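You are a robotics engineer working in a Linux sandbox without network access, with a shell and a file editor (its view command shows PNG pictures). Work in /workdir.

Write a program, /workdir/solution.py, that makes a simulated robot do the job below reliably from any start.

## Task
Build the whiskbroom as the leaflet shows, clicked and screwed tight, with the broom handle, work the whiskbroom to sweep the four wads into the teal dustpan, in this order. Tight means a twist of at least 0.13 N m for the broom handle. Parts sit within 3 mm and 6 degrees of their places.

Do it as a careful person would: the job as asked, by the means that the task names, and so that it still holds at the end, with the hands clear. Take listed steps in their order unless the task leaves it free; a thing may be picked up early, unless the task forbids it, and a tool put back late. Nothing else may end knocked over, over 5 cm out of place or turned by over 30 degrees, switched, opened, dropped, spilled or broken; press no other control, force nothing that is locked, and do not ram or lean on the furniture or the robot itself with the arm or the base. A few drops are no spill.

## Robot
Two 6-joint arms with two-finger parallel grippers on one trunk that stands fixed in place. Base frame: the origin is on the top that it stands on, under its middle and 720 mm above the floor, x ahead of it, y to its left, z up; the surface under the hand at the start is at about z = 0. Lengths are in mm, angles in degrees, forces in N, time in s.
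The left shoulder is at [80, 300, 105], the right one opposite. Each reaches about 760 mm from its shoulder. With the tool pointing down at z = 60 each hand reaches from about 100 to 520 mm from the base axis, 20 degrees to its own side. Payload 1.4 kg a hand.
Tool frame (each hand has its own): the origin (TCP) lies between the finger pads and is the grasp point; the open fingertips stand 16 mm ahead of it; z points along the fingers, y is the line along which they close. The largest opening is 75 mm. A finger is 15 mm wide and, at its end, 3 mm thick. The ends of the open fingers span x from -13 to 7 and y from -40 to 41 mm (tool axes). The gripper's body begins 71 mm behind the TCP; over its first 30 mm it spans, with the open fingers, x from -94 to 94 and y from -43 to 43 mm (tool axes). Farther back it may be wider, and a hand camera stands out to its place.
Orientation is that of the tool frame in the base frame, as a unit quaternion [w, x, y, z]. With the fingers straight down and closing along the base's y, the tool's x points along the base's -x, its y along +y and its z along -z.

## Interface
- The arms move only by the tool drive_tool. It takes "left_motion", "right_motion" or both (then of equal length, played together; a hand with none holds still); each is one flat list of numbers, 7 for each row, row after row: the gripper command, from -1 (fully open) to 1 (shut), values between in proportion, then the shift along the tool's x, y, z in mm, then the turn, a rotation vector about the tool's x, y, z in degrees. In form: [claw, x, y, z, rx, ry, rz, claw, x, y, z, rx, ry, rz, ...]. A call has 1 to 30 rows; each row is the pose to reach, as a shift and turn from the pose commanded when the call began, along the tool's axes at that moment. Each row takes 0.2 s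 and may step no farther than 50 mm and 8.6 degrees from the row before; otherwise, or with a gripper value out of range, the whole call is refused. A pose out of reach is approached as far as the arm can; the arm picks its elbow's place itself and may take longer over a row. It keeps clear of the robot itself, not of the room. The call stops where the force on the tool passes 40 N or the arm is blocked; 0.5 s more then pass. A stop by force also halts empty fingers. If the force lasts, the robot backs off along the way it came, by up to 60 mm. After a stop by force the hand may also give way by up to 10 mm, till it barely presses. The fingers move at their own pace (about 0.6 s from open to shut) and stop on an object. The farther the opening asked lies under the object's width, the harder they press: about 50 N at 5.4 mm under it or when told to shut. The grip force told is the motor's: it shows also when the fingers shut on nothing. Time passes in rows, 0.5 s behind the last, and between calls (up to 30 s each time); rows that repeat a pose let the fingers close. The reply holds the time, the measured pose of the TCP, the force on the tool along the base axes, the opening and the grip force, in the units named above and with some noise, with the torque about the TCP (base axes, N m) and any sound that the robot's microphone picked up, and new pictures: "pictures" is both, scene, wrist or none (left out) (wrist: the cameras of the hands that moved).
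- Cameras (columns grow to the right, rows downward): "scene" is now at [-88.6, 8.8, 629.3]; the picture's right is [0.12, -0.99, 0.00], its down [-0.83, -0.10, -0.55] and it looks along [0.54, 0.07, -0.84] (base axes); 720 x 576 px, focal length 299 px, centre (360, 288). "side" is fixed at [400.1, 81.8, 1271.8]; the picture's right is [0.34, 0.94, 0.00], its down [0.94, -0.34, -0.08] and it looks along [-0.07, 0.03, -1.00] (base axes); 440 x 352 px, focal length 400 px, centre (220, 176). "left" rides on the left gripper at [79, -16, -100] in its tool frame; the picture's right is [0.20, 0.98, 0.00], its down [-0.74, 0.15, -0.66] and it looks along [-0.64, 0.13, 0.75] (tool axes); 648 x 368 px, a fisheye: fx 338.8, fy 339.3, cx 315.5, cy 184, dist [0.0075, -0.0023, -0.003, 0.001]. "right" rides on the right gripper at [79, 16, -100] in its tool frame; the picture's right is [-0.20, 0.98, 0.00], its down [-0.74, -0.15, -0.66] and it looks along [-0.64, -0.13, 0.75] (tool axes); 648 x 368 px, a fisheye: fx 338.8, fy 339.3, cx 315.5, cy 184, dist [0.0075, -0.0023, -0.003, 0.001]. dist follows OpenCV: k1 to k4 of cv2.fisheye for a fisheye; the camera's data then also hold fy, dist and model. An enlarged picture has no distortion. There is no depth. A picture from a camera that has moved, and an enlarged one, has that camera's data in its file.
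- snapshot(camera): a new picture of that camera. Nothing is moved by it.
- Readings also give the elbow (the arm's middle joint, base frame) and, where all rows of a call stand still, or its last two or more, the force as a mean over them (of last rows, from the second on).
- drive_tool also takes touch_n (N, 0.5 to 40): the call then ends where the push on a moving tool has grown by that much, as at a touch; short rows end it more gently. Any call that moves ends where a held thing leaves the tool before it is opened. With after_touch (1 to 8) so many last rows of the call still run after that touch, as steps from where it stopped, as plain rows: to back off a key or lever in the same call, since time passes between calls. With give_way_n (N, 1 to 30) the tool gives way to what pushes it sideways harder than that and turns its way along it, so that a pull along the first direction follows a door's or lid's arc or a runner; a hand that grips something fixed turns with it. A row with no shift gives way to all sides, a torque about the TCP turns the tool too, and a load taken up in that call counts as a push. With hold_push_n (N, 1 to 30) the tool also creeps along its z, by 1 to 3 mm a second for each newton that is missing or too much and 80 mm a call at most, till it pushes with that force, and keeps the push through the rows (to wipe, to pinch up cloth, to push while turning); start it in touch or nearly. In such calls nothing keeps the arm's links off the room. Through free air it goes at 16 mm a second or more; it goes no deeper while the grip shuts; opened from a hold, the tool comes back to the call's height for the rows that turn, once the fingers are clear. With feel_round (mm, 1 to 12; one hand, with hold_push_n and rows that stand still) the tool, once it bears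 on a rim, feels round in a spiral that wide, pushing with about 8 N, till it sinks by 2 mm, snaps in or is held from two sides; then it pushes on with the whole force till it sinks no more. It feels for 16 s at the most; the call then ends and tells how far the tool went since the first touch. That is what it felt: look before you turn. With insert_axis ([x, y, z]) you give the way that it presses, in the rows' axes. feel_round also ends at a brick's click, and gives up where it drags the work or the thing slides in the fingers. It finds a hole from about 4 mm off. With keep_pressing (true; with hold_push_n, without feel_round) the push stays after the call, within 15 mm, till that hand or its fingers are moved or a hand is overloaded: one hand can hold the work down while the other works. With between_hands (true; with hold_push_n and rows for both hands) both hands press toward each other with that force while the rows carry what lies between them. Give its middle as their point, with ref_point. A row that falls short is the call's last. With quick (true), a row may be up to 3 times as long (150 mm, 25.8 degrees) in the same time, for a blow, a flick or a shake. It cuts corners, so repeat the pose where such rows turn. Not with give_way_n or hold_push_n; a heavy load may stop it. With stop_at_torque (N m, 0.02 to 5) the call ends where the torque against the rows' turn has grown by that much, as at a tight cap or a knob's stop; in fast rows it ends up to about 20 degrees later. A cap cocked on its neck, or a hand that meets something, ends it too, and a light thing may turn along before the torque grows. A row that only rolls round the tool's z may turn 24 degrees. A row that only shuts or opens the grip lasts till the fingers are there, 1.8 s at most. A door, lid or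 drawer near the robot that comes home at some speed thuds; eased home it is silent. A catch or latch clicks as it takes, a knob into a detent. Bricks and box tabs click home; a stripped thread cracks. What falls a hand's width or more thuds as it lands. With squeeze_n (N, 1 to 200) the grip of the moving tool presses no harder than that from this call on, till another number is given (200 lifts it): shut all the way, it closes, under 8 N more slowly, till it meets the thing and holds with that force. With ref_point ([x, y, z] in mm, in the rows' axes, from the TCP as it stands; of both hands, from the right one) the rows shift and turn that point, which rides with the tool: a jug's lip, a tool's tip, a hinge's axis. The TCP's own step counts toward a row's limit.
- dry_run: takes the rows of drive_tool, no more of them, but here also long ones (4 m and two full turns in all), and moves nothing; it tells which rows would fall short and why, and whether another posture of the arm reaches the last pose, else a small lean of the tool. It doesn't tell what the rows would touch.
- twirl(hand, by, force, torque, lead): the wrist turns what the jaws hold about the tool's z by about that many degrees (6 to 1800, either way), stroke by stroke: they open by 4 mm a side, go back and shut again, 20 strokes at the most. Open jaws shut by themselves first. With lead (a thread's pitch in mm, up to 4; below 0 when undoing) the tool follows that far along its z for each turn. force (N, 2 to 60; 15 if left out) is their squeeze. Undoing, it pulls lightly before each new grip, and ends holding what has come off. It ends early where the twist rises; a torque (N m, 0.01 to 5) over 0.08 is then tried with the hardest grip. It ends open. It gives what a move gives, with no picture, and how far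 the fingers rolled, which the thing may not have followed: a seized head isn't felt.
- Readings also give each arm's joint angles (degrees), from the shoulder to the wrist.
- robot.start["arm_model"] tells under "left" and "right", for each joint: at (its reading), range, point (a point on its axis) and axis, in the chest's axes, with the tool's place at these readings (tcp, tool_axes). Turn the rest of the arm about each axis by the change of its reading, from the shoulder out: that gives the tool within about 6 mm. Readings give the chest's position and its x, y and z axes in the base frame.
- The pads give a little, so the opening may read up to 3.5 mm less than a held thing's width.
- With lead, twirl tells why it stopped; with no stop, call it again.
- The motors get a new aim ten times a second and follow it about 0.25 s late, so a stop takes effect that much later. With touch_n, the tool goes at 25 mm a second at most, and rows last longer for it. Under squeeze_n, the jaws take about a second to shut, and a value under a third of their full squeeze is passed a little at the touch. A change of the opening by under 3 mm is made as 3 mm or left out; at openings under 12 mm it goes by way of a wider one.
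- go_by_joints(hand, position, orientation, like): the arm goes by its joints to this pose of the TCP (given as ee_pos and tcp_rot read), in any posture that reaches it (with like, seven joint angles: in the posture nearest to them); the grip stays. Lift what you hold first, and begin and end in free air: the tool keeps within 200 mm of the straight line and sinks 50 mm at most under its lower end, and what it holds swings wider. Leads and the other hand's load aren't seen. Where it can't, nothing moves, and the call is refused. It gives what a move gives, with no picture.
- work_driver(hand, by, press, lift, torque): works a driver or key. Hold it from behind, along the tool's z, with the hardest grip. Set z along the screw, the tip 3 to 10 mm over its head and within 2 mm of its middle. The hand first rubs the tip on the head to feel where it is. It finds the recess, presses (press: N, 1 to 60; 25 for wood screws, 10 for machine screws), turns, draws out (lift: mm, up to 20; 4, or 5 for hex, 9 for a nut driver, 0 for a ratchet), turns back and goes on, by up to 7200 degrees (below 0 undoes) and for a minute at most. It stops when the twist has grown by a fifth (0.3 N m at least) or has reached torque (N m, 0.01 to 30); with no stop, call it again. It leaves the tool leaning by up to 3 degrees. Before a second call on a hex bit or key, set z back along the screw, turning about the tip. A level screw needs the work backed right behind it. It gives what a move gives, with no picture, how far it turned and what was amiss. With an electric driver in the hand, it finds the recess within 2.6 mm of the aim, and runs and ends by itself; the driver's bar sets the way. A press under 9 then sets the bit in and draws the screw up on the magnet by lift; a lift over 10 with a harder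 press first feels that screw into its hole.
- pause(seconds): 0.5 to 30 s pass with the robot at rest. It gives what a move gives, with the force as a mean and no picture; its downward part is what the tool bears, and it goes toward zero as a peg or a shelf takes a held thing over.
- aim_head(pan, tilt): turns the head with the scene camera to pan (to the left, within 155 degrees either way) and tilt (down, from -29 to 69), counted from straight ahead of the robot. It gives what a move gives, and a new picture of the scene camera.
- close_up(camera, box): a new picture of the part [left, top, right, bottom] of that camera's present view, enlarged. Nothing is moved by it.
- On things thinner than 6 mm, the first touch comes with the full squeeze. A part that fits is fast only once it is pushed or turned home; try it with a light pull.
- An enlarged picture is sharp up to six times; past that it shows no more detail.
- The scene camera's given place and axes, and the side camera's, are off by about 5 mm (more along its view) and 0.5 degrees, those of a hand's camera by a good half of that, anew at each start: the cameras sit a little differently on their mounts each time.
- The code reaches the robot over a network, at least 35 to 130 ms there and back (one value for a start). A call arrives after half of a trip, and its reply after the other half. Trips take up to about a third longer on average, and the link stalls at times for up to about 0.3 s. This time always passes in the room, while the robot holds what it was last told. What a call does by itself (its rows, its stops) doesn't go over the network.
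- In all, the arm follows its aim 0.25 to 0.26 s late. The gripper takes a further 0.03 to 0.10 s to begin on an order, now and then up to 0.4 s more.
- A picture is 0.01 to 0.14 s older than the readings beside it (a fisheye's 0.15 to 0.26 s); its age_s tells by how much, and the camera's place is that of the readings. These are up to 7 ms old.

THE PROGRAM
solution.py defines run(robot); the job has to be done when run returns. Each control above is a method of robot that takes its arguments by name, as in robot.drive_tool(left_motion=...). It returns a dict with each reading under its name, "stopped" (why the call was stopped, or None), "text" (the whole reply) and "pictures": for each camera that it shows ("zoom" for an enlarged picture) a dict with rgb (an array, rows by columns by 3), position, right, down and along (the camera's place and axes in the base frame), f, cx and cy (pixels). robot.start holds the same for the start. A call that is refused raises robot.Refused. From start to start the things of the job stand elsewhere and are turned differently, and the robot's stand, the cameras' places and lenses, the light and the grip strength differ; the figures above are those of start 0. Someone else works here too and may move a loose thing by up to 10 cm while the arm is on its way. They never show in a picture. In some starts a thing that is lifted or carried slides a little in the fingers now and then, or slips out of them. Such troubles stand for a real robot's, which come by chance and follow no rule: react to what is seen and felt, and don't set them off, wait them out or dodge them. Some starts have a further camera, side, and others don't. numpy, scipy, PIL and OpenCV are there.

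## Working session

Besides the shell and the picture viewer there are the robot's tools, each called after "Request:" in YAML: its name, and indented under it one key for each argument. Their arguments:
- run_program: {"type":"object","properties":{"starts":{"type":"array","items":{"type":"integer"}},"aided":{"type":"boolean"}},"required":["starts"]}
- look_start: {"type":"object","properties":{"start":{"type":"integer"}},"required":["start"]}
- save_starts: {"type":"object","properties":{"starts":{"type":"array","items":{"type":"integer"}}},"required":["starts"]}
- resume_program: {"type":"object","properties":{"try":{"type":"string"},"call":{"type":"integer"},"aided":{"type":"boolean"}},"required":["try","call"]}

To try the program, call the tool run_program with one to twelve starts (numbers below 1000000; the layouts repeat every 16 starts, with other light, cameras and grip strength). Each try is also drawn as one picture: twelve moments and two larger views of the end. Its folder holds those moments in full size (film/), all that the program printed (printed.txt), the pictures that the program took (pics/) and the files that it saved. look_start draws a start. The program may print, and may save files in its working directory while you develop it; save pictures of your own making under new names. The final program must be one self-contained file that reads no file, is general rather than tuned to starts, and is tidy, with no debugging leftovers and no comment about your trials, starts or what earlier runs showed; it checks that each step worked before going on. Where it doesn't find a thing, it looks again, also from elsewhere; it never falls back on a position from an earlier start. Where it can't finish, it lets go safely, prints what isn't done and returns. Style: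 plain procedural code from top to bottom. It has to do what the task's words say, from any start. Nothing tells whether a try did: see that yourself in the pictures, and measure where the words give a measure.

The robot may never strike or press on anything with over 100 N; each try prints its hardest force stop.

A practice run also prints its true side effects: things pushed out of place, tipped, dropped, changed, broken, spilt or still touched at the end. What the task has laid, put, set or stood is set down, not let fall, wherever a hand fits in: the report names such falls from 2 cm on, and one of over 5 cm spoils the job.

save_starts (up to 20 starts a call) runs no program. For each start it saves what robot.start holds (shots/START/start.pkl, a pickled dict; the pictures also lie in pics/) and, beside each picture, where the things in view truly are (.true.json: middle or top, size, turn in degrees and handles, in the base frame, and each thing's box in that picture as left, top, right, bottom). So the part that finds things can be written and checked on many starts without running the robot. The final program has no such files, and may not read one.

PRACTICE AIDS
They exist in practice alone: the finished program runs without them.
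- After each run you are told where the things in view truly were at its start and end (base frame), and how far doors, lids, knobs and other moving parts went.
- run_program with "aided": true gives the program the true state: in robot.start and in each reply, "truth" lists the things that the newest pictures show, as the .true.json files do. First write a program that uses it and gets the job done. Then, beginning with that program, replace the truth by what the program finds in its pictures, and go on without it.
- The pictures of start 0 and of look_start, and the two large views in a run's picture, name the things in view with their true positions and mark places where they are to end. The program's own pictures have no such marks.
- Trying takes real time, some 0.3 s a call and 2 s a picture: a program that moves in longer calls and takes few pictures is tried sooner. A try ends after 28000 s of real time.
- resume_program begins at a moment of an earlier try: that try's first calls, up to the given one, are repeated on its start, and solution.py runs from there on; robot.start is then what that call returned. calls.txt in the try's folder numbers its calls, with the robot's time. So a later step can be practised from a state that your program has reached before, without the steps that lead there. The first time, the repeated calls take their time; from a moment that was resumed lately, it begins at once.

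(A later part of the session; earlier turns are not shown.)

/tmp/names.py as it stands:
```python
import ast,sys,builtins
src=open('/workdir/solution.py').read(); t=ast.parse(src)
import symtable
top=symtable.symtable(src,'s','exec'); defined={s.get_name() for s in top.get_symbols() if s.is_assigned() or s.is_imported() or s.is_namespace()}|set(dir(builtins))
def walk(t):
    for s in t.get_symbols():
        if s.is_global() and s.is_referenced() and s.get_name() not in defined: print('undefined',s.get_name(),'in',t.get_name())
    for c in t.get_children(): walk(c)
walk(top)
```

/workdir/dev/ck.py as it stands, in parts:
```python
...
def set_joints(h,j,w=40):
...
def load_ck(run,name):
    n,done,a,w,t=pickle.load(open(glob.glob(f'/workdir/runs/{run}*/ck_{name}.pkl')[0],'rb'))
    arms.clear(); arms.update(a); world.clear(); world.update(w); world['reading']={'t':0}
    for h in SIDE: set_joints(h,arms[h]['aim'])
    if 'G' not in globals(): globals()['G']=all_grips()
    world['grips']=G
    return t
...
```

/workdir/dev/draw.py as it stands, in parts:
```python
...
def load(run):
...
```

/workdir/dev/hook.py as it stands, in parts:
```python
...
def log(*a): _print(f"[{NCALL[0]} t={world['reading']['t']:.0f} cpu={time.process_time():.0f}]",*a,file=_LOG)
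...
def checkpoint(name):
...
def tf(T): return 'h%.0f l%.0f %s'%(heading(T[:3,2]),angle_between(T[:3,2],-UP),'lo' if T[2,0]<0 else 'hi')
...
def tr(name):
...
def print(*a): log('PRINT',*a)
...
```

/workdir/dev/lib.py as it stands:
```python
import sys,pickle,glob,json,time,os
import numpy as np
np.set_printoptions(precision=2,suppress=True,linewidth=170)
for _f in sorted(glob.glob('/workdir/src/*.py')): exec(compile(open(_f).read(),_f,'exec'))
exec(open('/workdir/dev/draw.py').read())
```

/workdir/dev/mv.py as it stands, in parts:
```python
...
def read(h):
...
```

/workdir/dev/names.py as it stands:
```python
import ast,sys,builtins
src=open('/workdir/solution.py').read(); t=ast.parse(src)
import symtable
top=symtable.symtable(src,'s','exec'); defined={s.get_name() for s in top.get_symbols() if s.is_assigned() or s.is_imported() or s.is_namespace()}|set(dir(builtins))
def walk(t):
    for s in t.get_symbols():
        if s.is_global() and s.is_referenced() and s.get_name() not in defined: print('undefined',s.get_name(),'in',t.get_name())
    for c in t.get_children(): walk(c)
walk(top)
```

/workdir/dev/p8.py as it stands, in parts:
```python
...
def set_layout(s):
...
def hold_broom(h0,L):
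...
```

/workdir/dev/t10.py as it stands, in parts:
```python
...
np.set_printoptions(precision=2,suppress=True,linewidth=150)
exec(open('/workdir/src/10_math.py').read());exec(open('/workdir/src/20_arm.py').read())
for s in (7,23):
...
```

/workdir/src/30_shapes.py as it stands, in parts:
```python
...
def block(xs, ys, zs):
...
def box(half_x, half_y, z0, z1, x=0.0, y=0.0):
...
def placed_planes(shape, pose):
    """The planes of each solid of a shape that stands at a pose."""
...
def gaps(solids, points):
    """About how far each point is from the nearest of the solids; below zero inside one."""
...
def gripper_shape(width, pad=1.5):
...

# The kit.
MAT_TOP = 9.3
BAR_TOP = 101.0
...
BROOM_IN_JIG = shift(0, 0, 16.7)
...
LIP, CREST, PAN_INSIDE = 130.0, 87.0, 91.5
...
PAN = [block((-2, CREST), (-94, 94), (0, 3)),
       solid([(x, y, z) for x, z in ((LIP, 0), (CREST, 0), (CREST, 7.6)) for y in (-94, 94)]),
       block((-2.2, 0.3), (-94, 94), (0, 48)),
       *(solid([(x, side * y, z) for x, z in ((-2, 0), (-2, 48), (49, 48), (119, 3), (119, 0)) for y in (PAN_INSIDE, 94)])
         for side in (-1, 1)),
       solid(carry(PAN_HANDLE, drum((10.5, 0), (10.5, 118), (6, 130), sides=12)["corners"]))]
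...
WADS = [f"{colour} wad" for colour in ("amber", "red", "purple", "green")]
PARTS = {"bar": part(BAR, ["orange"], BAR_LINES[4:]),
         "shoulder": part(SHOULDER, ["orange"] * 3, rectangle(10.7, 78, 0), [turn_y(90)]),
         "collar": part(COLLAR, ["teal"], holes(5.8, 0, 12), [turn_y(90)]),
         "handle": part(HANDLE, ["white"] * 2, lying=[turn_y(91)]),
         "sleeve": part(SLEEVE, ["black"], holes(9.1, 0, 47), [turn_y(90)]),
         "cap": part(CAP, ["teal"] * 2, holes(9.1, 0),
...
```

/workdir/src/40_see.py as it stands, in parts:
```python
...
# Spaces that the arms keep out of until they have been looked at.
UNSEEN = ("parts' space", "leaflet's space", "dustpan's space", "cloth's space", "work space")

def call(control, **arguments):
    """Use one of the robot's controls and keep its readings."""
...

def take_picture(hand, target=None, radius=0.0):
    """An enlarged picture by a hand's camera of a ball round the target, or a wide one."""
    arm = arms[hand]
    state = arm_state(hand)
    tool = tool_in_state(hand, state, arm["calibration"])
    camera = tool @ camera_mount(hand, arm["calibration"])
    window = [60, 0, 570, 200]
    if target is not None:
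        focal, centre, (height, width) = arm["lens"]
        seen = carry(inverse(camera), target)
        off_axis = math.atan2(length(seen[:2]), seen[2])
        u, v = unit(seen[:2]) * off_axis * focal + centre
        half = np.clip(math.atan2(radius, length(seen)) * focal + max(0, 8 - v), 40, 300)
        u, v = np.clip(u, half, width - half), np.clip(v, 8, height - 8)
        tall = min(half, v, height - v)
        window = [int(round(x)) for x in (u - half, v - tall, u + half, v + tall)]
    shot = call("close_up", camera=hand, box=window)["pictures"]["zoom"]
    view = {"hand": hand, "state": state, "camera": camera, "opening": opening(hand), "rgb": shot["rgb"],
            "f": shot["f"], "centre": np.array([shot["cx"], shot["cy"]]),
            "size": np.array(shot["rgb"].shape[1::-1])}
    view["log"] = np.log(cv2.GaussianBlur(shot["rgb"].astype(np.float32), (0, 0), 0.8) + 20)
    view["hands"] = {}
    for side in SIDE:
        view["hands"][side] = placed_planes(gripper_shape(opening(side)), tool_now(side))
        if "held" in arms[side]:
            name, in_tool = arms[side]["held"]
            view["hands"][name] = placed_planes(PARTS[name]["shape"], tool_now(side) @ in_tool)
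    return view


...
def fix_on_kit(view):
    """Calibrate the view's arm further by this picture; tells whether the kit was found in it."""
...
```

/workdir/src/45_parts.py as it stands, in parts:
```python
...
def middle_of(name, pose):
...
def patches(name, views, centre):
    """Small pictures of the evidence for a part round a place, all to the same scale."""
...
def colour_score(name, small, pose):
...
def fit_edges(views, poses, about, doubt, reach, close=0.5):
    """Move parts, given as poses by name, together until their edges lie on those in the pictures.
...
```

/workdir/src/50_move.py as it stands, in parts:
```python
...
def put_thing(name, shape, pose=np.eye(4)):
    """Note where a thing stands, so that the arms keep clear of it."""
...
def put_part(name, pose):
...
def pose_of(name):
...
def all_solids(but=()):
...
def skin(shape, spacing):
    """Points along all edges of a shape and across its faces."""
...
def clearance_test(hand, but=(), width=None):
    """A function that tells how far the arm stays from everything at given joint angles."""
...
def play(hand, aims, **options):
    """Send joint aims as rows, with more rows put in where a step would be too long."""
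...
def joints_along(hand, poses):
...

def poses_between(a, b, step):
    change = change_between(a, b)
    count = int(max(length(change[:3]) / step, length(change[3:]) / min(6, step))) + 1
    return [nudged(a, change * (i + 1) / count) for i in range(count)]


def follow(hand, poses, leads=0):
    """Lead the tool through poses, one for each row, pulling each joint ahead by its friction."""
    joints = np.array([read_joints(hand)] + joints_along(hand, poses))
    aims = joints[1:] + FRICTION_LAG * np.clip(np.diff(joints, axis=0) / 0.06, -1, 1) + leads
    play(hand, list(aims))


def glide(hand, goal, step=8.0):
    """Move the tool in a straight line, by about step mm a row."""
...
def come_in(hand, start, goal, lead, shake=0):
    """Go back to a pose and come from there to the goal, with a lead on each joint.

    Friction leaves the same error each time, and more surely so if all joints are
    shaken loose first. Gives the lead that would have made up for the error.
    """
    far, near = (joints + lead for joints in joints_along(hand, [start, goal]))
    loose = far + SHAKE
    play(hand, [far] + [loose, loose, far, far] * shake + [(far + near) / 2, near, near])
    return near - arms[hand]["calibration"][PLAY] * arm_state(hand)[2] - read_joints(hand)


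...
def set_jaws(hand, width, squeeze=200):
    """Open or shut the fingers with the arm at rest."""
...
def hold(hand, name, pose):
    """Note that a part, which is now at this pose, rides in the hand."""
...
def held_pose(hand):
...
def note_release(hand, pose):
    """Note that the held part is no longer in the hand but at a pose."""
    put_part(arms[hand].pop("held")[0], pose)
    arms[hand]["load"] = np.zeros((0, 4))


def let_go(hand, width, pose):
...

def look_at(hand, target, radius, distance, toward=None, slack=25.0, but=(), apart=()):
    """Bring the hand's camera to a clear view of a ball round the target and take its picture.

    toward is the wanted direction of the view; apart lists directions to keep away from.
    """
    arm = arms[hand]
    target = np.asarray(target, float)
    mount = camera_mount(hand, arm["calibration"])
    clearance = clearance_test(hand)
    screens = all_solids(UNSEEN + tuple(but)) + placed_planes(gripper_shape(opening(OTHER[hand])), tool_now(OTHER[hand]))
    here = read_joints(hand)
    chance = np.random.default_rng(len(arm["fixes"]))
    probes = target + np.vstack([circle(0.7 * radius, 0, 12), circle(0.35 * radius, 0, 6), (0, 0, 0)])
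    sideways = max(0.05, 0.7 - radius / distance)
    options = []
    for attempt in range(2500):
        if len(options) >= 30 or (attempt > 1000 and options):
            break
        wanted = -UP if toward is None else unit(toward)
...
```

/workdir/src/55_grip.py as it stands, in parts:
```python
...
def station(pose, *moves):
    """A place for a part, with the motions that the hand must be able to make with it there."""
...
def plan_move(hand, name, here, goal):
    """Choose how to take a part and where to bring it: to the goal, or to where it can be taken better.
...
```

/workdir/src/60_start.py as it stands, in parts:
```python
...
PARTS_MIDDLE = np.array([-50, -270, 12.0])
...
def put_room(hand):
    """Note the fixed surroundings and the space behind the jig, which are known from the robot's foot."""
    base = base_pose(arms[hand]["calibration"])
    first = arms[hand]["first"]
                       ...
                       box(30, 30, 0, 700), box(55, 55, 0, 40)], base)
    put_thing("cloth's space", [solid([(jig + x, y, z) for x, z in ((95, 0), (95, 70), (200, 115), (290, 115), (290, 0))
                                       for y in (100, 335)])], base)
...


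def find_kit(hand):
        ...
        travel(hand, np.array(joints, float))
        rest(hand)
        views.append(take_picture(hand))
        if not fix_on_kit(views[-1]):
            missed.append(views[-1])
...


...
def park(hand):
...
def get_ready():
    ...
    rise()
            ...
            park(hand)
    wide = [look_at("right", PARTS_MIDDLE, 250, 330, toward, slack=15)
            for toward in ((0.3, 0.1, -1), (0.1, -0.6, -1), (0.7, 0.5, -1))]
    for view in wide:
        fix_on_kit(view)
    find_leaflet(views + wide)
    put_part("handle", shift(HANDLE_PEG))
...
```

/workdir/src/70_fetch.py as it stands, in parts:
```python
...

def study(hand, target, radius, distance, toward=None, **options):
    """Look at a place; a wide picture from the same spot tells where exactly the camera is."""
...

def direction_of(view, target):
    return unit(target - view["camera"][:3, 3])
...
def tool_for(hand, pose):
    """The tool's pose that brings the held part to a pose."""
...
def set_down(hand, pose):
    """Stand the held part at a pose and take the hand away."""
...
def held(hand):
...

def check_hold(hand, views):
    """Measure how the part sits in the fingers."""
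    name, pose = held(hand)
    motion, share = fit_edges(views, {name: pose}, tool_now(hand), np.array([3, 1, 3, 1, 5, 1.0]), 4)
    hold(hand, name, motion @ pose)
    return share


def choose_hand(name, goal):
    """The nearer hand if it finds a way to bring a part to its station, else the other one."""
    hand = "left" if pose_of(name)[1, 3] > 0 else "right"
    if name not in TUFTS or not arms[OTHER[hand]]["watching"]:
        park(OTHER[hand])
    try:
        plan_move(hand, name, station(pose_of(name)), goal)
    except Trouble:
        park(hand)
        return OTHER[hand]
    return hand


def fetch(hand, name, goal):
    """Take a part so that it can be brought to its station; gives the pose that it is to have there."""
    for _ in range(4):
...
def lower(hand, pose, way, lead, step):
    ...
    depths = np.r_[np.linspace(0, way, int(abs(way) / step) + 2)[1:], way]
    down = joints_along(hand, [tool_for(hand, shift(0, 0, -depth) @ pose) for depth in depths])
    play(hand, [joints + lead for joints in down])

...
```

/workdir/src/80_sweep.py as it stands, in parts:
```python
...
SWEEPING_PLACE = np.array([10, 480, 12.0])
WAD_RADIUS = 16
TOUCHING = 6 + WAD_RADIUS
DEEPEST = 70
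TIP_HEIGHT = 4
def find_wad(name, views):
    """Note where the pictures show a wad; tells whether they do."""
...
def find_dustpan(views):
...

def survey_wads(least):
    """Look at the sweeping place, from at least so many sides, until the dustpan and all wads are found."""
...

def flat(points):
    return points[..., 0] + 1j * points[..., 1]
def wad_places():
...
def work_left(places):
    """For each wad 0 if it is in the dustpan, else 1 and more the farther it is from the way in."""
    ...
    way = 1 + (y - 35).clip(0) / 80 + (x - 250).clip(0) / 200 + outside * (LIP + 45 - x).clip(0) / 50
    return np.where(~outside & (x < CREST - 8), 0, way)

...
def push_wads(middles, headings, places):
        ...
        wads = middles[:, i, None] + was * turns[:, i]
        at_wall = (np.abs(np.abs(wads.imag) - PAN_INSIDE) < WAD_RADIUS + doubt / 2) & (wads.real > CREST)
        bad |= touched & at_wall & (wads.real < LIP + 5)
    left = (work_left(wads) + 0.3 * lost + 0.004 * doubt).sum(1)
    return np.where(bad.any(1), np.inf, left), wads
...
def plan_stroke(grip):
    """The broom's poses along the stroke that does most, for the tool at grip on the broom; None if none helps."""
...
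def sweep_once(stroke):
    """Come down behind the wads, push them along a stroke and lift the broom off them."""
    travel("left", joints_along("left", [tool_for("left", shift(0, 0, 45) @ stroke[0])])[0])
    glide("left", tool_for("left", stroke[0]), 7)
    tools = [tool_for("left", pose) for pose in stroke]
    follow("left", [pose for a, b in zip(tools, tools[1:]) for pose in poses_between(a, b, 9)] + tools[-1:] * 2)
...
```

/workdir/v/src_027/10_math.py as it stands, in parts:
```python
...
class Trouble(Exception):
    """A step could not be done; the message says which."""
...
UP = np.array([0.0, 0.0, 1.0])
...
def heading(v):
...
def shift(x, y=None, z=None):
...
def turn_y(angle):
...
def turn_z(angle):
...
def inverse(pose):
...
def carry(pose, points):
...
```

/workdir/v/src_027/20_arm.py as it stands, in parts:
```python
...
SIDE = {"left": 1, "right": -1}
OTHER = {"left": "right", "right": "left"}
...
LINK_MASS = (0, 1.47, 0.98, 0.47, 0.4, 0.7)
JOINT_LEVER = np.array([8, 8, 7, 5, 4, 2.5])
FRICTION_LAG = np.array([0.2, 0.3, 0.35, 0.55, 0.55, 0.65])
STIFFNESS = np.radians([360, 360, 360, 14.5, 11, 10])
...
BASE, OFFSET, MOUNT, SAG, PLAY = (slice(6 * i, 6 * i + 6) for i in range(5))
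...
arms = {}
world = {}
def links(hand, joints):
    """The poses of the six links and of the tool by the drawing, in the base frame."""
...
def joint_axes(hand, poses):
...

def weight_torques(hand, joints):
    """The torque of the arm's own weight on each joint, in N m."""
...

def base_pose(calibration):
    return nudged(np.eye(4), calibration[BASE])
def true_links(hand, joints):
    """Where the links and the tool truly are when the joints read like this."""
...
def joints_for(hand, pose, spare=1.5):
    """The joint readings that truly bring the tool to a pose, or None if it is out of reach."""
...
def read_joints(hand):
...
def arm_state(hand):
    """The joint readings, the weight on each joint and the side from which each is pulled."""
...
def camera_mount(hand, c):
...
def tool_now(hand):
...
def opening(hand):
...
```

```bash
cd /workdir && sed -i "s/if 'G' not in globals(): globals()\['G'\]=all_grips()/if 'GRIPS_' not in globals(): globals()['GRIPS_']=all_grips()/; s/world\['grips'\]=G$/world['grips']=GRIPS_/" dev/ck.py && python - <<'E'
p='/workdir/src/80_sweep.py'; s=open(p).read()
s=s.replace('''        at_wall = (np.abs(np.abs(wads.imag) - PAN_INSIDE) < WAD_RADIUS + doubt / 2) & (wads.real > CREST)
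        bad |= touched & at_wall & (wads.real < LIP + 5)
''','''        x, y = wads.real, np.abs(wads.imag)
        within = (x > 0) & (y < PAN_INSIDE - (WAD_RADIUS + doubt / 2) * (x > CREST))
        bad |= touched & ~within & (np.abs(x - LIP / 2 + 10) < LIP / 2 + 15) & (y < PAN_INSIDE + WAD_RADIUS + doubt / 2)
''')
open(p,'w').write(s)
E
python dev/p8.py
```

```text
20 0 jig room 19  [0 in, 0.3s] [0 in, 0.3s] [2 in, 0.6s] NONE [ 72. +82.j  62. +74.j  98.-118.j 122.-118.j]
20 1 jig room 9  [4 in, 0.5s] DONE
20 2 jig room 6  [4 in, 0.6s] DONE
20 3 jig room 23  [0 in, 0.4s] [0 in, 0.2s] [0 in, 0.2s] [0 in, 0.5s] NONE [ -3.+113.j  62.+113.j  87.+113.j 164. -26.j]
20 4 jig room -10  [3 in, 0.8s] [4 in, 1.0s] DONE
20 5 jig room 18  [4 in, 0.5s] DONE
20 6 jig room 12  [4 in, 0.6s] DONE
20 7 jig room 18  [3 in, 0.6s] [4 in, 1.0s] DONE
20 8 jig room 25  [3 in, 0.6s] [4 in, 1.0s] DONE
20 9 jig room 18  [4 in, 0.6s] DONE
20 10 jig room 19  [3 in, 0.6s] [3 in, 1.0s] [4 in, 0.9s] DONE
20 11 jig room 9  [4 in, 0.6s] DONE
20 12 jig room 16  [4 in, 0.6s] DONE
20 13 jig room -10  [0 in, 0.3s] [0 in, 0.2s] [0 in, 0.3s] NONE [131.-121.j 174.-132.j  54.-114.j 116.-118.j]
20 14 jig room -10  [4 in, 0.7s] DONE
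20 15 jig room 18  [4 in, 0.6s] DONE
5 0 jig room 38  [0 in, 0.3s] [2 in, 0.3s] NONE [ 54. -18.j  54. -36.j  98.-118.j 120.-114.j]
5 1 jig room 35  [4 in, 0.5s] DONE
5 2 jig room 33  [3 in, 1.6s] [4 in, 0.9s] DONE
5 3 jig room 41  [0 in, 0.3s] [0 in, 0.3s] [0 in, 0.2s] [0 in, 0.5s] NONE [209.+15.j 234.+22.j 218.+18.j 247.+25.j]
5 4 jig room 34  [3 in, 0.6s] [4 in, 1.0s] DONE
5 5 jig room 38  [4 in, 0.5s] DONE
5 6 jig room 36  [4 in, 0.6s] DONE
5 7 jig room 38  [3 in, 0.5s] [4 in, 0.8s] DONE
5 8 jig room 43  [3 in, 0.6s] [4 in, 0.9s] DONE
5 9 jig room 38  [4 in, 0.6s] DONE
5 10 jig room 38  [3 in, 0.6s] [4 in, 0.8s] DONE
5 11 jig room 41  [4 in, 0.5s] DONE
5 12 jig room 36  [4 in, 0.6s] DONE
5 13 jig room 34  [0 in, 0.2s] [0 in, 0.2s] [0 in, 0.8s] [0 in, 1.4s] NONE [174.-32.j 167.-33.j 172.-32.j 138.-37.j]
5 14 jig room 35  [4 in, 1.1s] DONE
5 15 jig room 38  [4 in, 0.6s] DONE
```

```bash
cd /workdir && cat >> src/80_sweep.py <<'E'
def move_dustpan():
    """Set the dustpan down beyond the wads that are still out, with its mouth toward them."""
    wads = np.array([pose_of(name)[:3, 3] for name, left in zip(WADS, work_left(wad_places())) if left])
    others = all_solids(["dustpan", "table"] + [name for name, left in zip(WADS, work_left(wad_places())) if not left])
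    points = skin(PAN, 15)
    for toward in (15, 0, 30, -15, 45, -30, 60):
        along = carry(turn_z(-toward), wads)
        for gap, aside in ((55, 0), (55, 30), (55, -30), (55, 60), (90, 0), (90, 50), (90, 100)):
            pose = turn_z(toward) @ shift(along[:, 0].max() + gap + LIP, along[:, 1].mean() + aside, 0) @ turn_z(180)
            if gaps(others, carry(pose, points)).min() > 10 and can_move("left", "dustpan", station(pose)):
                return set_down("left", fetch("left", "dustpan", station(pose)))
    raise Trouble("no place was found for the dustpan")


def take_broom():
    """Take the broom by its handle so that the hand can work it all over the sweeping place."""
    middle = shift(*SWEEPING_PLACE[:2], 70)
    ends = [middle @ shift(x, 0, 0) @ turn_z(yaw) @ inverse(middle) for x, yaw in ((-150, 15), (100, -15), (100, 40))]
    fetch("left", "broom", station(middle, *ends))


E
python - <<'E'
p='/workdir/src/55_grip.py'; s=open(p).read()
s+='''def can_move(hand, name, goal):
    try:
        return bool(plan_move(hand, name, station(pose_of(name)), goal))
    except Trouble:
        return False


'''
open(p,'w').write(s)
p='/workdir/src/60_start.py'; s=open(p).read()
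s=s.replace('''    put_thing("cloth's space"''','''    put_thing("edge's space", [block((-300, 900), (770, 900), (0, 20))], base)
    put_thing("cloth's space"''')
open(p,'w').write(s)
p='/workdir/src/40_see.py'; s=open(p).read()
s=s.replace('''"cloth's space", "work space")''','''"cloth's space", "edge's space", "work space")''')
open(p,'w').write(s)
E
cat > dev/e11.py <<'E'
def show_wads():
    for n in WADS+['dustpan']:
        k='teal dustpan' if n=='dustpan' else n.replace('amber','orange').replace(' ',' tissue ')
        if k in TRUTH and n in world['things']: log(n,pose_of(n)[:3,3].round(1),'true',true_at(k).round(1),(round(heading(pose_of(n)[:3,0])),TRUTH[k]['yaw']-TRUTH['bristle bar']['yaw']-90) if n=='dustpan' else '')
    log('places',wad_places().round(),work_left(wad_places()))
def true_at(name):
    return carry(inverse(BAR0),TRUTH[name]['centre'])
def look(): call('snapshot',camera='scene')
def experiment(robot):
    global BAR0
    b=TRUTH['bristle bar']; BAR0=shift(*b['centre'][:2],0)@turn_z(b['yaw']+90)
    put_room('right'); world['things'].pop("leaflet's space")
    park('right'); survey_wads(3); show_wads()
    for n in world['built']: del world['things'][n]
    put_part('broom',BROOM_IN_JIG); world['in holder'].add('broom')
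    take_broom(); log('held',tf(tool_now('left')),held_pose('left')[:3,3],tr('bristle bar')); checkpoint('broom')
    for k in range(3):
        stroke=plan_stroke(inverse(arms['left']['held'][1]))
        if stroke is None: log('no stroke'); break
        log('stroke',[(p[:3,3].round(),round(heading(p[:3,0]))) for p in stroke[::16]])
        sweep_once(stroke); look(); log('bar',true_at('bristle bar'),TRUTH['bristle bar']['tilt'],'thought',carry(held_pose('left'),(0,0,95-16.7)))
        survey_wads(2); show_wads()
        if not work_left(wad_places()).any(): break
    checkpoint('swept')
    for d in ((0.6,0.7,-1),(0.2,-0.2,-1)):
        study('right',(0,89,92),35,130,d); study('right',(0,-89,92),35,130,np.array(d)*(1,-1,1))
E
./mk e11 027_start100 cap; python dev/names.py
```

```text
resume at call 524
undefined BAR0 in true_at
```

Request:
resume_program:
  try: "027_start100"
  call: 524
  aided: true

```text
start 100: the program ran to its end; ended at 1059 s after 59 calls; force stops 0; side effects: none; picture: runs/028_start100/film.png
truly, at the start (base frame, mm): bristle bar middle [448.0, 29.0, 95.0], turned -83.0 degrees; broom collar middle [506.0, -135.0, 12.0], turned -100.0 degrees; grip sleeve middle [300.0, -188.0, 33.0], turned 61.0 degrees; bristle tuft middle [374.0, 297.0, 58.0], turned -83.0 degrees; bristle tuft middle [382.0, 238.0, 58.0], turned -83.0 degrees; bristle tuft middle [389.0, 178.0, 58.0], turned -83.0 degrees; bristle tuft middle [265.0, 283.0, 58.0], turned -83.0 degrees; bristle tuft middle [272.0, 224.0, 58.0], turned -83.0 degrees; bristle tuft middle [280.0, 164.0, 58.0], turned -83.0 degrees; broom shoulder middle [460.0, -184.0, 47.0], turned -83.0 degrees; broom handle middle [378.0, -171.0, 67.0], turned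 -83.0 degrees; hanging cap middle [394.0, -270.0, 22.0], turned -22.0 degrees; teal dustpan middle [580.0, 451.0, 32.0], turned -176.0 degrees; orange tissue wad middle [389.0, 466.0, 13.0], turned 171.0 degrees; red tissue wad middle [294.0, 438.0, 13.0], turned -17.0 degrees; green tissue wad middle [287.0, 506.0, 13.0], turned 2.0 degrees
truly, at the end (base frame, mm): bristle bar middle [272.0, 540.0, 163.0], turned -165.0 degrees; broom collar middle [279.0, 475.0, 175.0], turned -163.0 degrees; grip sleeve middle [289.0, 388.0, 193.0], turned 9.0 degrees; bristle tuft middle [259.0, 567.0, 150.0], turned -165.0 degrees; bristle tuft middle [240.0, 561.0, 134.0], turned -165.0 degrees; bristle tuft middle [220.0, 556.0, 118.0], turned -165.0 degrees; bristle tuft middle [317.0, 583.0, 197.0], turned -165.0 degrees; bristle tuft middle [298.0, 577.0, 181.0], turned -165.0 degrees; bristle tuft middle [278.0, 572.0, 165.0], turned -165.0 degrees; broom shoulder middle [277.0, 497.0, 172.0], turned -165.0 degrees; broom handle middle [286.0, 413.0, 188.0], turned 28.0 degrees; hanging cap middle [293.0, 351.0, 201.0], turned 9.0 degrees; teal dustpan middle [589.0, 448.0, 32.0], turned -178.0 degrees; purple tissue wad middle [393.0, 535.0, 14.0], turned 19.0 degrees; green tissue wad middle [509.0, 499.0, 19.0], turned 51.0 degrees; orange tissue wad middle [515.0, 466.0, 18.0], turned 176.0 degrees
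ERROR
```

```bash
cd /workdir; ./lg 028 60 220; python dev/sv.py 028 0 999 .42 5 wide
```

```text
[539 t=969] best_pose dustpan (([122. , 399.5, 67.5]), 'tilt', 103, 'yaw', 180, (0.48))
[539 t=969] best_pose dustpan (([184.5, 401.3, -0.1]), 'tilt', 0, 'yaw', 177, (0.68))
[539 t=969] amber wad [-4.4 438.6 0. ] true [-5.3 440.9 13. ] 
[539 t=969] red wad [-100.6 422.6 0. ] true [-103. 424.7 13. ] 
[539 t=969] purple wad [10.3 507.6 0. ] true [7.1 508.9 14. ] 
[539 t=969] green wad [-101.5 491.5 -0. ] true [-101.7 493.1 13. ] 
[539 t=969] dustpan [184.5 401.3 -0.1] true [182.4 402.8 32. ] (177, -183.0)
[539 t=969] places [190.-29.j 286. -8.j 179.-98.j 290.-77.j] [1. 1.18 1.79 1.73]
[539 t=969] plan_move left broom ('h-5 l63 lo', np.int64(21), ([10., 480., 70.]), True)
[547 t=991] settle 2 [0.6 -0.1 -0.3] [0.1 0.2 0. ]
[548 t=992] take left broom [19.8, 38.6]
[549 t=996] held h-5 l62 lo [-4.3 1.54 113.56] (([-1.7, 2.2, 191. ]), 'yaw', 0.0, 'tilt', 1, 'bar', [446.0, 31.0, 191.0], 1)
[550 t=998] CHECKPOINT broom
[550 t=998] stroke [(([-149., 473., 4.]), -17), (([-24., 413., 4.]), -7), (([109., 405., 13.]), -3)]
[557 t=1019] bar [103.18 405.45 129. ] 2 thought [105.66 405.02 132.49]
[583 t=1059] Traceback (most recent call last):
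 File "solution.py", line 2170, in run
 try: experiment(robot)
 ~~~~~~~~~~^^^^^^^
 File "solution.py", line 2226, in experiment
 survey_wads(2); show_wads()
 ~~~~~~~~~~~^^^
 File "solution.py", line 2005, in survey_wads
 raise Trouble("the dustpan and the four wads were not all found")
<run_path>.Trouble: the dustpan and the four wads were not all found

19
```

View /workdir/v/a.png

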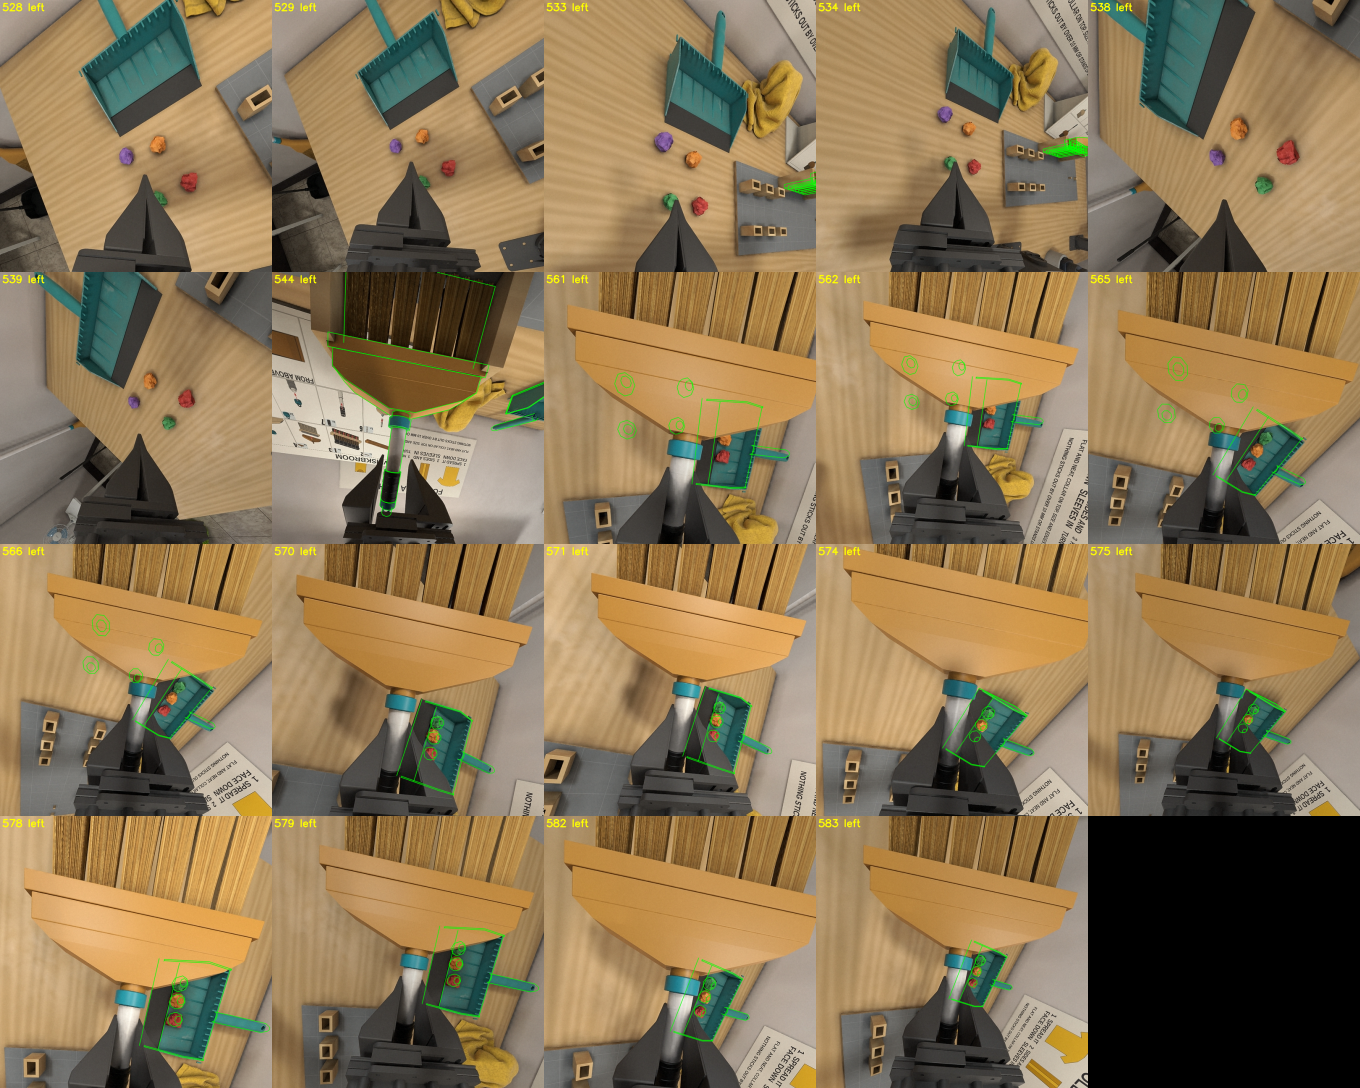

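```bash
cd /workdir && ls runs/028_start100/film runs/028_start100/pics | head -40; python - <<'E'
import cv2,glob,pickle,numpy as np
f=glob.glob('/workdir/runs/028_start100/pics/*scene*.png'); print(f)
im=cv2.imread(f[-1]); print(im.shape); cv2.imwrite('/workdir/v/a.png',im)
d=pickle.load(open('/workdir/runs/028_start100/data.pkl','rb'))
for x in d['forces']:
    if 548<x[1]<558: print(x[1],(x[2]-x[4]).round(2),x[5],x[6])
E
```

```text
runs/028_start100/film:
00_0s.png
01_40s.png
02_81s.png
03_128s.png
04_186s.png
05_259s.png
06_363s.png
07_505s.png
08_702s.png
09_825s.png
10_967s.png
11_1059s.png

runs/028_start100/pics:
582_zoom.json
582_zoom.png
583_zoom.json
583_zoom.png
587_zoom.json
587_zoom.png
588_zoom.json
588_zoom.png
593_zoom.json
593_zoom.png
594_zoom.json
594_zoom.png
599_zoom.json
599_zoom.png
613_scene.json
613_scene.png
617_zoom.json
617_zoom.png
618_zoom.json
618_zoom.png
621_zoom.json
621_zoom.png
622_zoom.json
622_zoom.png
626_zoom.json
['/workdir/runs/028_start100/pics/613_scene.png']
(576, 720, 3)
549 [ 0.07  0.26 -0.65  0.07  0.25  0.12] [-4.7, 3.9, -6.3] [-0.02, -0.08, 0.05]
551 [-0.07  0.12 -0.03  0.68 -2.01 -1.33] [1.0, -0.9, 0.0] [0.03, 0.03, 0.07]
552 [-0.13 -0.17  0.09  0.43 -2.04 -0.63] [1.5, 0.0, -0.8] [0.03, 0.13, 0.04]
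553 [ 0.05 -0.02  0.16 -0.63 -1.91 -0.3 ] [1.0, 0.2, -0.3] [-0.01, 0.13, 0.03]
554 [ 0.16  0.19 -0.32 -1.75  0.27  0.72] [-5.7, -1.5, -2.9] [0.05, 0.14, -0.04]
555 [ 0.07  0.11 -0.03 -1.51 -0.03  0.32] [-3.7, -1.9, -2.2] [0.0, 0.12, -0.02]
556 [ 0.03 -0.18  0.05 -0.6   0.2   0.7 ] [-5.1, -1.4, -4.3] [0.05, -0.09, -0.05]
```

View /workdir/v/a.png

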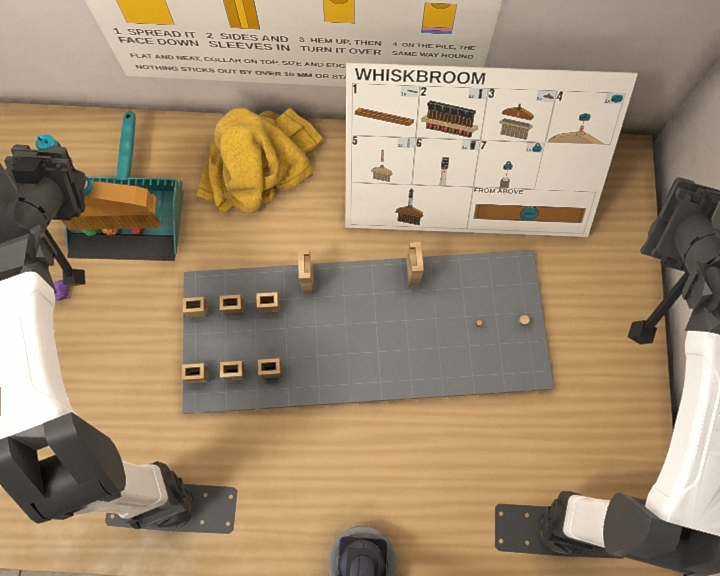

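```bash
cd /workdir && python - <<'E'
def edit(p,*pairs):
    p='/workdir/src/'+p; s=open(p).read()
    for a,b in zip(pairs[::2],pairs[1::2]):
        assert a in s,(p,a); s=s.replace(a,b)
    open(p,'w').write(s)
open('/workdir/dev/ed.py','w').write('''def edit(p,*pairs):
    p='/workdir/src/'+p; s=open(p).read()
    for a,b in zip(pairs[::2],pairs[1::2]):
        assert a in s,(p,a); s=s.replace(a,b)
    open(p,'w').write(s)
def between(p,a,b,new):
    p='/workdir/src/'+p; s=open(p).read(); i=s.index(a); j=s.index(b,i) if b else len(s); open(p,'w').write(s[:i]+new+s[j:])
''')
exec(open('/workdir/dev/ed.py').read())
between('20_arm.py','def weight_torques','def base_pose','''def load_torques(hand, poses):
    """The torque that the weight of the held thing puts on each joint, in N m."""
    name, in_tool = arms[hand].get("held", ("", None))
    if name not in WEIGHTS:
        return np.zeros(6)
    weight, centre = WEIGHTS[name]
    levers = carry(poses[6] @ in_tool, centre) - np.array([pose[:3, 3] for pose in poses[:6]])
    return (joint_axes(hand, poses) * np.cross(levers, -weight * UP)).sum(1) / 1000


def weight_torques(hand, joints):
    """The torque of the weight of the arm and its load on each joint, in N m."""
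    poses = links(hand, joints)
    at = np.array([pose[:3, 3] for pose in poses[:6]])
    centres = np.array([at[0], (at[1] + at[2]) / 2, (at[2] + at[3]) / 2, 0.3 * at[3] + 0.7 * at[4],
                        carry(poses[5], [0, 0, 10]), carry(poses[5], [5, 0, 90])])
    levers = np.array([LINK_MASS[i:] @ (centres[i:] - at[i]) for i in range(6)])
    return (joint_axes(hand, poses) * np.cross(levers, -9.81 * UP)).sum(1) / 1000 + load_torques(hand, poses)


''')
edit('20_arm.py','JOINT_LEVER =','WEIGHTS = {"broom": (1.5, (0, 0, 115)), "dustpan": (1.0, (30, 0, 15))}\nJOINT_LEVER =')
edit('50_move.py','''def poses_between(a, b, step):''','''def aims_along(hand, poses):
    """The joint aims that hold the tool at poses against the weight of what it carries."""
    return np.array([joints - load_torques(hand, links(hand, joints)) / STIFFNESS for joints in joints_along(hand, poses)])


def poses_between(a, b, step):''',
'''    joints = np.array([read_joints(hand)] + joints_along(hand, poses))
    aims = joints[1:] + FRICTION_LAG * np.clip(np.diff(joints, axis=0) / 0.06, -1, 1) + leads
    play(hand, list(aims))''','''    joints, aims = read_joints(hand), aims_along(hand, poses)
    steps = np.diff(aims, axis=0, prepend=[joints - load_torques(hand, links(hand, joints)) / STIFFNESS])
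    play(hand, list(aims + FRICTION_LAG * np.clip(steps / 0.06, -1, 1) + leads))''',
'''    far, near = (joints + lead for joints in joints_along(hand, [start, goal]))
''','''    far, near = aims_along(hand, [start, goal]) + lead
''',
'''    return near - arms[hand]["calibration"][PLAY] * arm_state(hand)[2] - read_joints(hand)''',
'''    return lead + joints_along(hand, [goal])[0] - arms[hand]["calibration"][PLAY] * arm_state(hand)[2] - read_joints(hand)''',
'''    screens = all_solids(UNSEEN + tuple(but)) + placed_planes(gripper_shape(opening(OTHER[hand])), tool_now(OTHER[hand]))
''','''    screens = all_solids(UNSEEN + tuple(but)) + sum(hand_solids(OTHER[hand]).values(), [])
''')
edit('70_fetch.py','''    down = joints_along(hand, [tool_for(hand, shift(0, 0, -depth) @ pose) for depth in depths])
    play(hand, [joints + lead for joints in down])''','''    play(hand, list(aims_along(hand, [tool_for(hand, shift(0, 0, -depth) @ pose) for depth in depths]) + lead))''')
edit('40_see.py','''    view["hands"] = {}
    for side in SIDE:
        view["hands"][side] = placed_planes(gripper_shape(opening(side)), tool_now(side))
        if "held" in arms[side]:
            name, in_tool = arms[side]["held"]
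            view["hands"][name] = placed_planes(PARTS[name]["shape"], tool_now(side) @ in_tool)
''','''    view["hands"] = {**hand_solids("left"), **hand_solids("right")}
''','''def take_picture(''','''def hand_solids(hand):
    """The solids of an arm with its gripper and of what it holds, by name."""
    poses = true_links(hand, read_joints(hand))
    solids = {hand: placed_planes(gripper_shape(opening(hand)), tool_now(hand))
              + placed_planes([UPPER_ARM], poses[1]) + placed_planes([FOREARM], poses[2])}
    if "held" in arms[hand]:
        name, in_tool = arms[hand]["held"]
        solids[name] = placed_planes(PARTS[name]["shape"], tool_now(hand) @ in_tool)
    return solids


def take_picture(''')
edit('30_shapes.py','''# The kit.
''','''UPPER_ARM = box(32, 32, 0, 264)
FOREARM = box(30, 30, 0, 270, x=-60)

# The kit.
''')
between('70_fetch.py','def check_hold','def choose_hand','''def check_hold(hand, views):
    """Measure how the part sits in the fingers; if it fits badly where it was, try where it may have slid."""
    name, pose = held(hand)
    tool = tool_now(hand)

    def fit(start):
        motion, share = fit_edges(views, {name: start}, tool, np.array([3, 1, 3, 1, 5, 1.0]), 4)
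        return share, motion @ start

    share, fitted = fit(pose)
    if share < 0.7 * arms[hand].get("best share", 0.6):
        slides = [shift(x, 0, z) @ turn_y(tip) for x in (-7, 0, 7) for z in (-3, 4, 11) for tip in range(-20, 21, 5)]
        small = patches(name, views, middle_of(name, pose))
        seeds = sorted((tool @ slide @ inverse(tool) @ pose for slide in slides), key=lambda seed: -colour_score(name, small, seed))
        other_share, other = max((fit(seed) for seed in seeds[:10]), key=lambda result: result[0])
        if other_share > share + 0.1:
            share, fitted = other_share, other
    arms[hand]["best share"] = max(share, arms[hand].get("best share", 0))
    hold(hand, name, fitted)
    return share


''')
edit('50_move.py','''    arms[hand]["load"] = np.zeros((0, 4))
''','''    arms[hand]["load"] = np.zeros((0, 4))
    arms[hand].pop("best share", None)
''')
between('80_sweep.py','def survey_wads','def flat(','''def survey_wads(hand):
    """Look at the sweeping place from one side after another until the dustpan and all wads are found."""
    put_thing("dustpan's space", [block((-220, 330), (320, 720), (0, 80))])
    views, least = [], 2 if hand == "left" else 1
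    for toward in SWEEPING_SIGHTS[hand]:
        try:
            if not views and arms[hand]["watching"]:
                views.append(study_from_here(hand, SWEEPING_PLACE, 260))
            else:
                views.append(study(hand, SWEEPING_PLACE, 260, 350, toward, slack=15, but=["dustpan"]))
        except Trouble as trouble:
            print(trouble)
            continue
        if len(views) >= least and all([find_dustpan(views)] + [find_wad(name, views) for name in WADS]):
            del world["things"]["dustpan's space"]
            arms[hand]["watching"] = hand == "right"
            return
    del world["things"]["dustpan's space"]
    raise Trouble("the dustpan and the four wads were not all found")


''')
edit('80_sweep.py','WAD_RADIUS = 16\n','''SWEEPING_SIGHTS = {"left": ((0.35, 0, -1), (0.7, -0.5, -1), (0.5, 0.6, -1), (0.1, -0.3, -1), (0, 0.4, -1), (0.9, 0, -1)),
                   "right": ((0.2, 0.8, -1), (0.7, 0.9, -1), (-0.2, 0.8, -1), (0.3, 0.5, -1))}
WAD_RADIUS = 16
''','DEEPEST = 70','DEEPEST = 56','(x < CREST - 8)','(x < CREST - 12)',
'''    glide("left", tool_for("left", stroke[0]), 7)
''','''    rest("left")
    check_hold("left", [take_picture("left", carry(held_pose("left"), (0, 0, 120)), 110)])
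    glide("left", tool_for("left", stroke[0]), 7)
''','''def move_dustpan():''','''def stand_back():
    """Hold the broom beside the sweeping place, out of the right camera's sight."""
    clearance = clearance_test("left")
    for x, y in ((-170, 590), (-120, 640), (-60, 660)):
        for yaw in (50, 230, 25, 205, 75, 255):
            joints = joints_for("left", tool_for("left", shift(x, y, 70) @ turn_z(yaw)), 5)
            if joints is not None and clearance(joints) > world["margin"]:
                return travel("left", joints)
    raise Trouble("no place was found to hold the broom aside")


def move_dustpan():''')
between('70_fetch.py','def study(','def direction_of','''def study_from_here(hand, target, radius):
    """A picture of a place; a wide one from the same spot tells where exactly the camera is."""
    view, wide = take_picture(hand, target, radius), take_picture(hand)
    if fix_on_kit(wide):
        view["camera"] = wide["camera"]
    return view


def study(hand, target, radius, distance, toward=None, **options):
    go_to_look(hand, target, radius, distance, toward, **options)
    return study_from_here(hand, target, radius)


''')
edit('50_move.py','def look_at(','def go_to_look(','''a ball round the target and take its picture.''','''a ball round the target.''','''            rest(hand)
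            return take_picture(hand, target, radius)
''','''            return rest(hand)
''')
edit('60_start.py','''    wide = [look_at("right", PARTS_MIDDLE, 250, 330, toward, slack=15)
            for toward in ((0.3, 0.1, -1), (0.1, -0.6, -1), (0.7, 0.5, -1))]
    for view in wide:
        fix_on_kit(view)
''','''    wide = []
    for toward in ((0.3, 0.1, -1), (0.1, -0.6, -1), (0.7, 0.5, -1)):
        go_to_look("right", PARTS_MIDDLE, 250, 330, toward, slack=15)
        wide.append(take_picture("right", PARTS_MIDDLE, 250))
        fix_on_kit(wide[-1])
''')
E
cat > dev/p9.py <<'E'
exec(open('dev/p8.py').read().split("if __name__")[0])
def travel(h,j,but=()): set_joints(h,j,20)
def rest(h): pass
for s in (2,4,8):
    set_layout(s); G=hold_broom(-5,63); stand_back(); print(s,read_joints('left'))
    for toward in SWEEPING_SIGHTS['right']:
        t=time.time()
        try: go_to_look('right',SWEEPING_PLACE,260,350,toward,slack=15,but=['dustpan'])
        except Trouble as e: print(e); continue
        c=tool_now('right')@camera_mount('right',arms['right']['calibration']); print('  ',toward,c[:3,3].round(),read_joints('right').round(),round(time.time()-t,1))
E
python dev/p9.py
```

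```text
2 [-80.22 -20.64 114.04  28.16  58.91 -17.77]
   (0.2, 0.8, -1) [-117.  255.  220.] [ 60.  66.  36.  12.  65. 103.] 0.4
   (0.7, 0.9, -1) [-116.  259.  200.] [ 61.  57.  54.   8.  77. 106.] 0.4
   (-0.2, 0.8, -1) [-89. 163. 248.] [ 53.  46.  72.  -5.  52. 109.] 0.3
   (0.3, 0.5, -1) [-98. 219. 257.] [ 57.  53.  48.  23.  65. 103.] 0.3
4 [-70.94 -29.89 120.09  27.78  73.1   -8.86]
   (0.2, 0.8, -1) [-75. 149. 309.] [  72.   45.   38.   46.  104. -102.] 0.3
   (0.7, 0.9, -1) [-80. 194. 200.] [ 75.  57.  40.  29. 106. -93.] 0.3
   (-0.2, 0.8, -1) [ 56.  97. 245.] [  53.   49.   35.   46.   65. -102.] 0.3
   (0.3, 0.5, -1) [-155.  263.  278.] [ 59.  51.  49.  20.  68. 111.] 0.3
8 [-59.17 -13.8  110.34  20.7   77.34  -6.54]
   (0.2, 0.8, -1) [-77. 112. 269.] [ 68.  54.  28.  46. 105. -90.] 0.3
   (0.7, 0.9, -1) [-96. 171. 189.] [  72.   55.   56.    4.  110. -106.] 0.3
   (-0.2, 0.8, -1) [ -4. 145. 192.] [  62.   54.   49.   18.   88. -104.] 0.3
   (0.3, 0.5, -1) [-186.  221.  286.] [56. 56. 33. 32. 72. 97.] 0.3
```

```bash
cd /workdir && python - <<'E'
s=open('/workdir/dev/e11.py').read()
s=s.replace("park('right'); survey_wads(3); show_wads()","park('right'); set_jaws('left',75); survey_wads('left'); show_wads()")
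s=s.replace("        survey_wads(2); show_wads()\n","        stand_back(); survey_wads('right'); show_wads()\n")
s=s.replace("true_at('bristle bar'),TRUTH['bristle bar']['tilt']","true_at('bristle bar'),TRUTH['bristle bar']['tilt'],true_at('teal dustpan')")
s=s.replace("def show_wads","BAR0=None\ndef show_wads")
open('/workdir/dev/e11.py','w').write(s)
E
./mk e11 027_start100 cap; python dev/names.py
```

```text
resume at call 524
```

Request:
resume_program:
  try: "027_start100"
  call: 524
  aided: true

```text
start 100: the program ran to its end; ended at 1081 s after 75 calls; force stops 0; side effects: none; picture: runs/029_start100/film.png
truly, at the start (base frame, mm): bristle bar middle [448.0, 29.0, 95.0], turned -83.0 degrees; broom collar middle [506.0, -135.0, 12.0], turned -100.0 degrees; grip sleeve middle [300.0, -188.0, 33.0], turned 61.0 degrees; bristle tuft middle [374.0, 297.0, 58.0], turned -83.0 degrees; bristle tuft middle [382.0, 238.0, 58.0], turned -83.0 degrees; bristle tuft middle [389.0, 178.0, 58.0], turned -83.0 degrees; bristle tuft middle [265.0, 283.0, 58.0], turned -83.0 degrees; bristle tuft middle [272.0, 224.0, 58.0], turned -83.0 degrees; bristle tuft middle [280.0, 164.0, 58.0], turned -83.0 degrees; broom shoulder middle [460.0, -184.0, 47.0], turned -83.0 degrees; broom handle middle [378.0, -171.0, 67.0], turned -83.0 degrees; hanging cap middle [394.0, -270.0, 22.0], turned -22.0 degrees; teal dustpan middle [580.0, 451.0, 32.0], turned -176.0 degrees; orange tissue wad middle [389.0, 466.0, 13.0], turned 171.0 degrees; red tissue wad middle [294.0, 438.0, 13.0], turned -17.0 degrees; green tissue wad middle [287.0, 506.0, 13.0], turned 2.0 degrees
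truly, at the end (base frame, mm): bristle bar middle [203.0, 591.0, 141.0], turned -33.0 degrees; broom collar middle [206.0, 593.0, 207.0], turned -27.0 degrees; grip sleeve middle [208.0, 596.0, 297.0], turned 129.0 degrees; bristle tuft middle [213.0, 583.0, 111.0], turned -33.0 degrees; bristle tuft middle [234.0, 569.0, 111.0], turned -33.0 degrees; bristle tuft middle [255.0, 555.0, 111.0], turned -33.0 degrees; bristle tuft middle [149.0, 625.0, 111.0], turned -33.0 degrees; bristle tuft middle [170.0, 611.0, 111.0], turned -33.0 degrees; bristle tuft middle [191.0, 597.0, 111.0], turned -33.0 degrees; broom shoulder middle [204.0, 592.0, 185.0], turned -33.0 degrees; broom handle middle [207.0, 595.0, 271.0], turned 173.0 degrees; hanging cap middle [209.0, 597.0, 335.0], turned 120.0 degrees; teal dustpan middle [580.0, 451.0, 32.0], turned -176.0 degrees; whiskbroom leaflet middle [639.0, -147.0, 133.0], turned -89.0 degrees; grey project board middle [359.0, 18.0, 49.0], turned -83.0 degrees; small yellow t-shirt middle [656.0, 229.0, 32.0], its own corners (two of the hem, then the upper outer ends) [[577.0, 225.0, 1.0], [649.0, 233.0, 1.0], [705.0, 131.0, 1.0], [601.0, 306.0, 1.0]], the middle of its top edge [740.0, 206.0, 5.0], 21% lying open
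```

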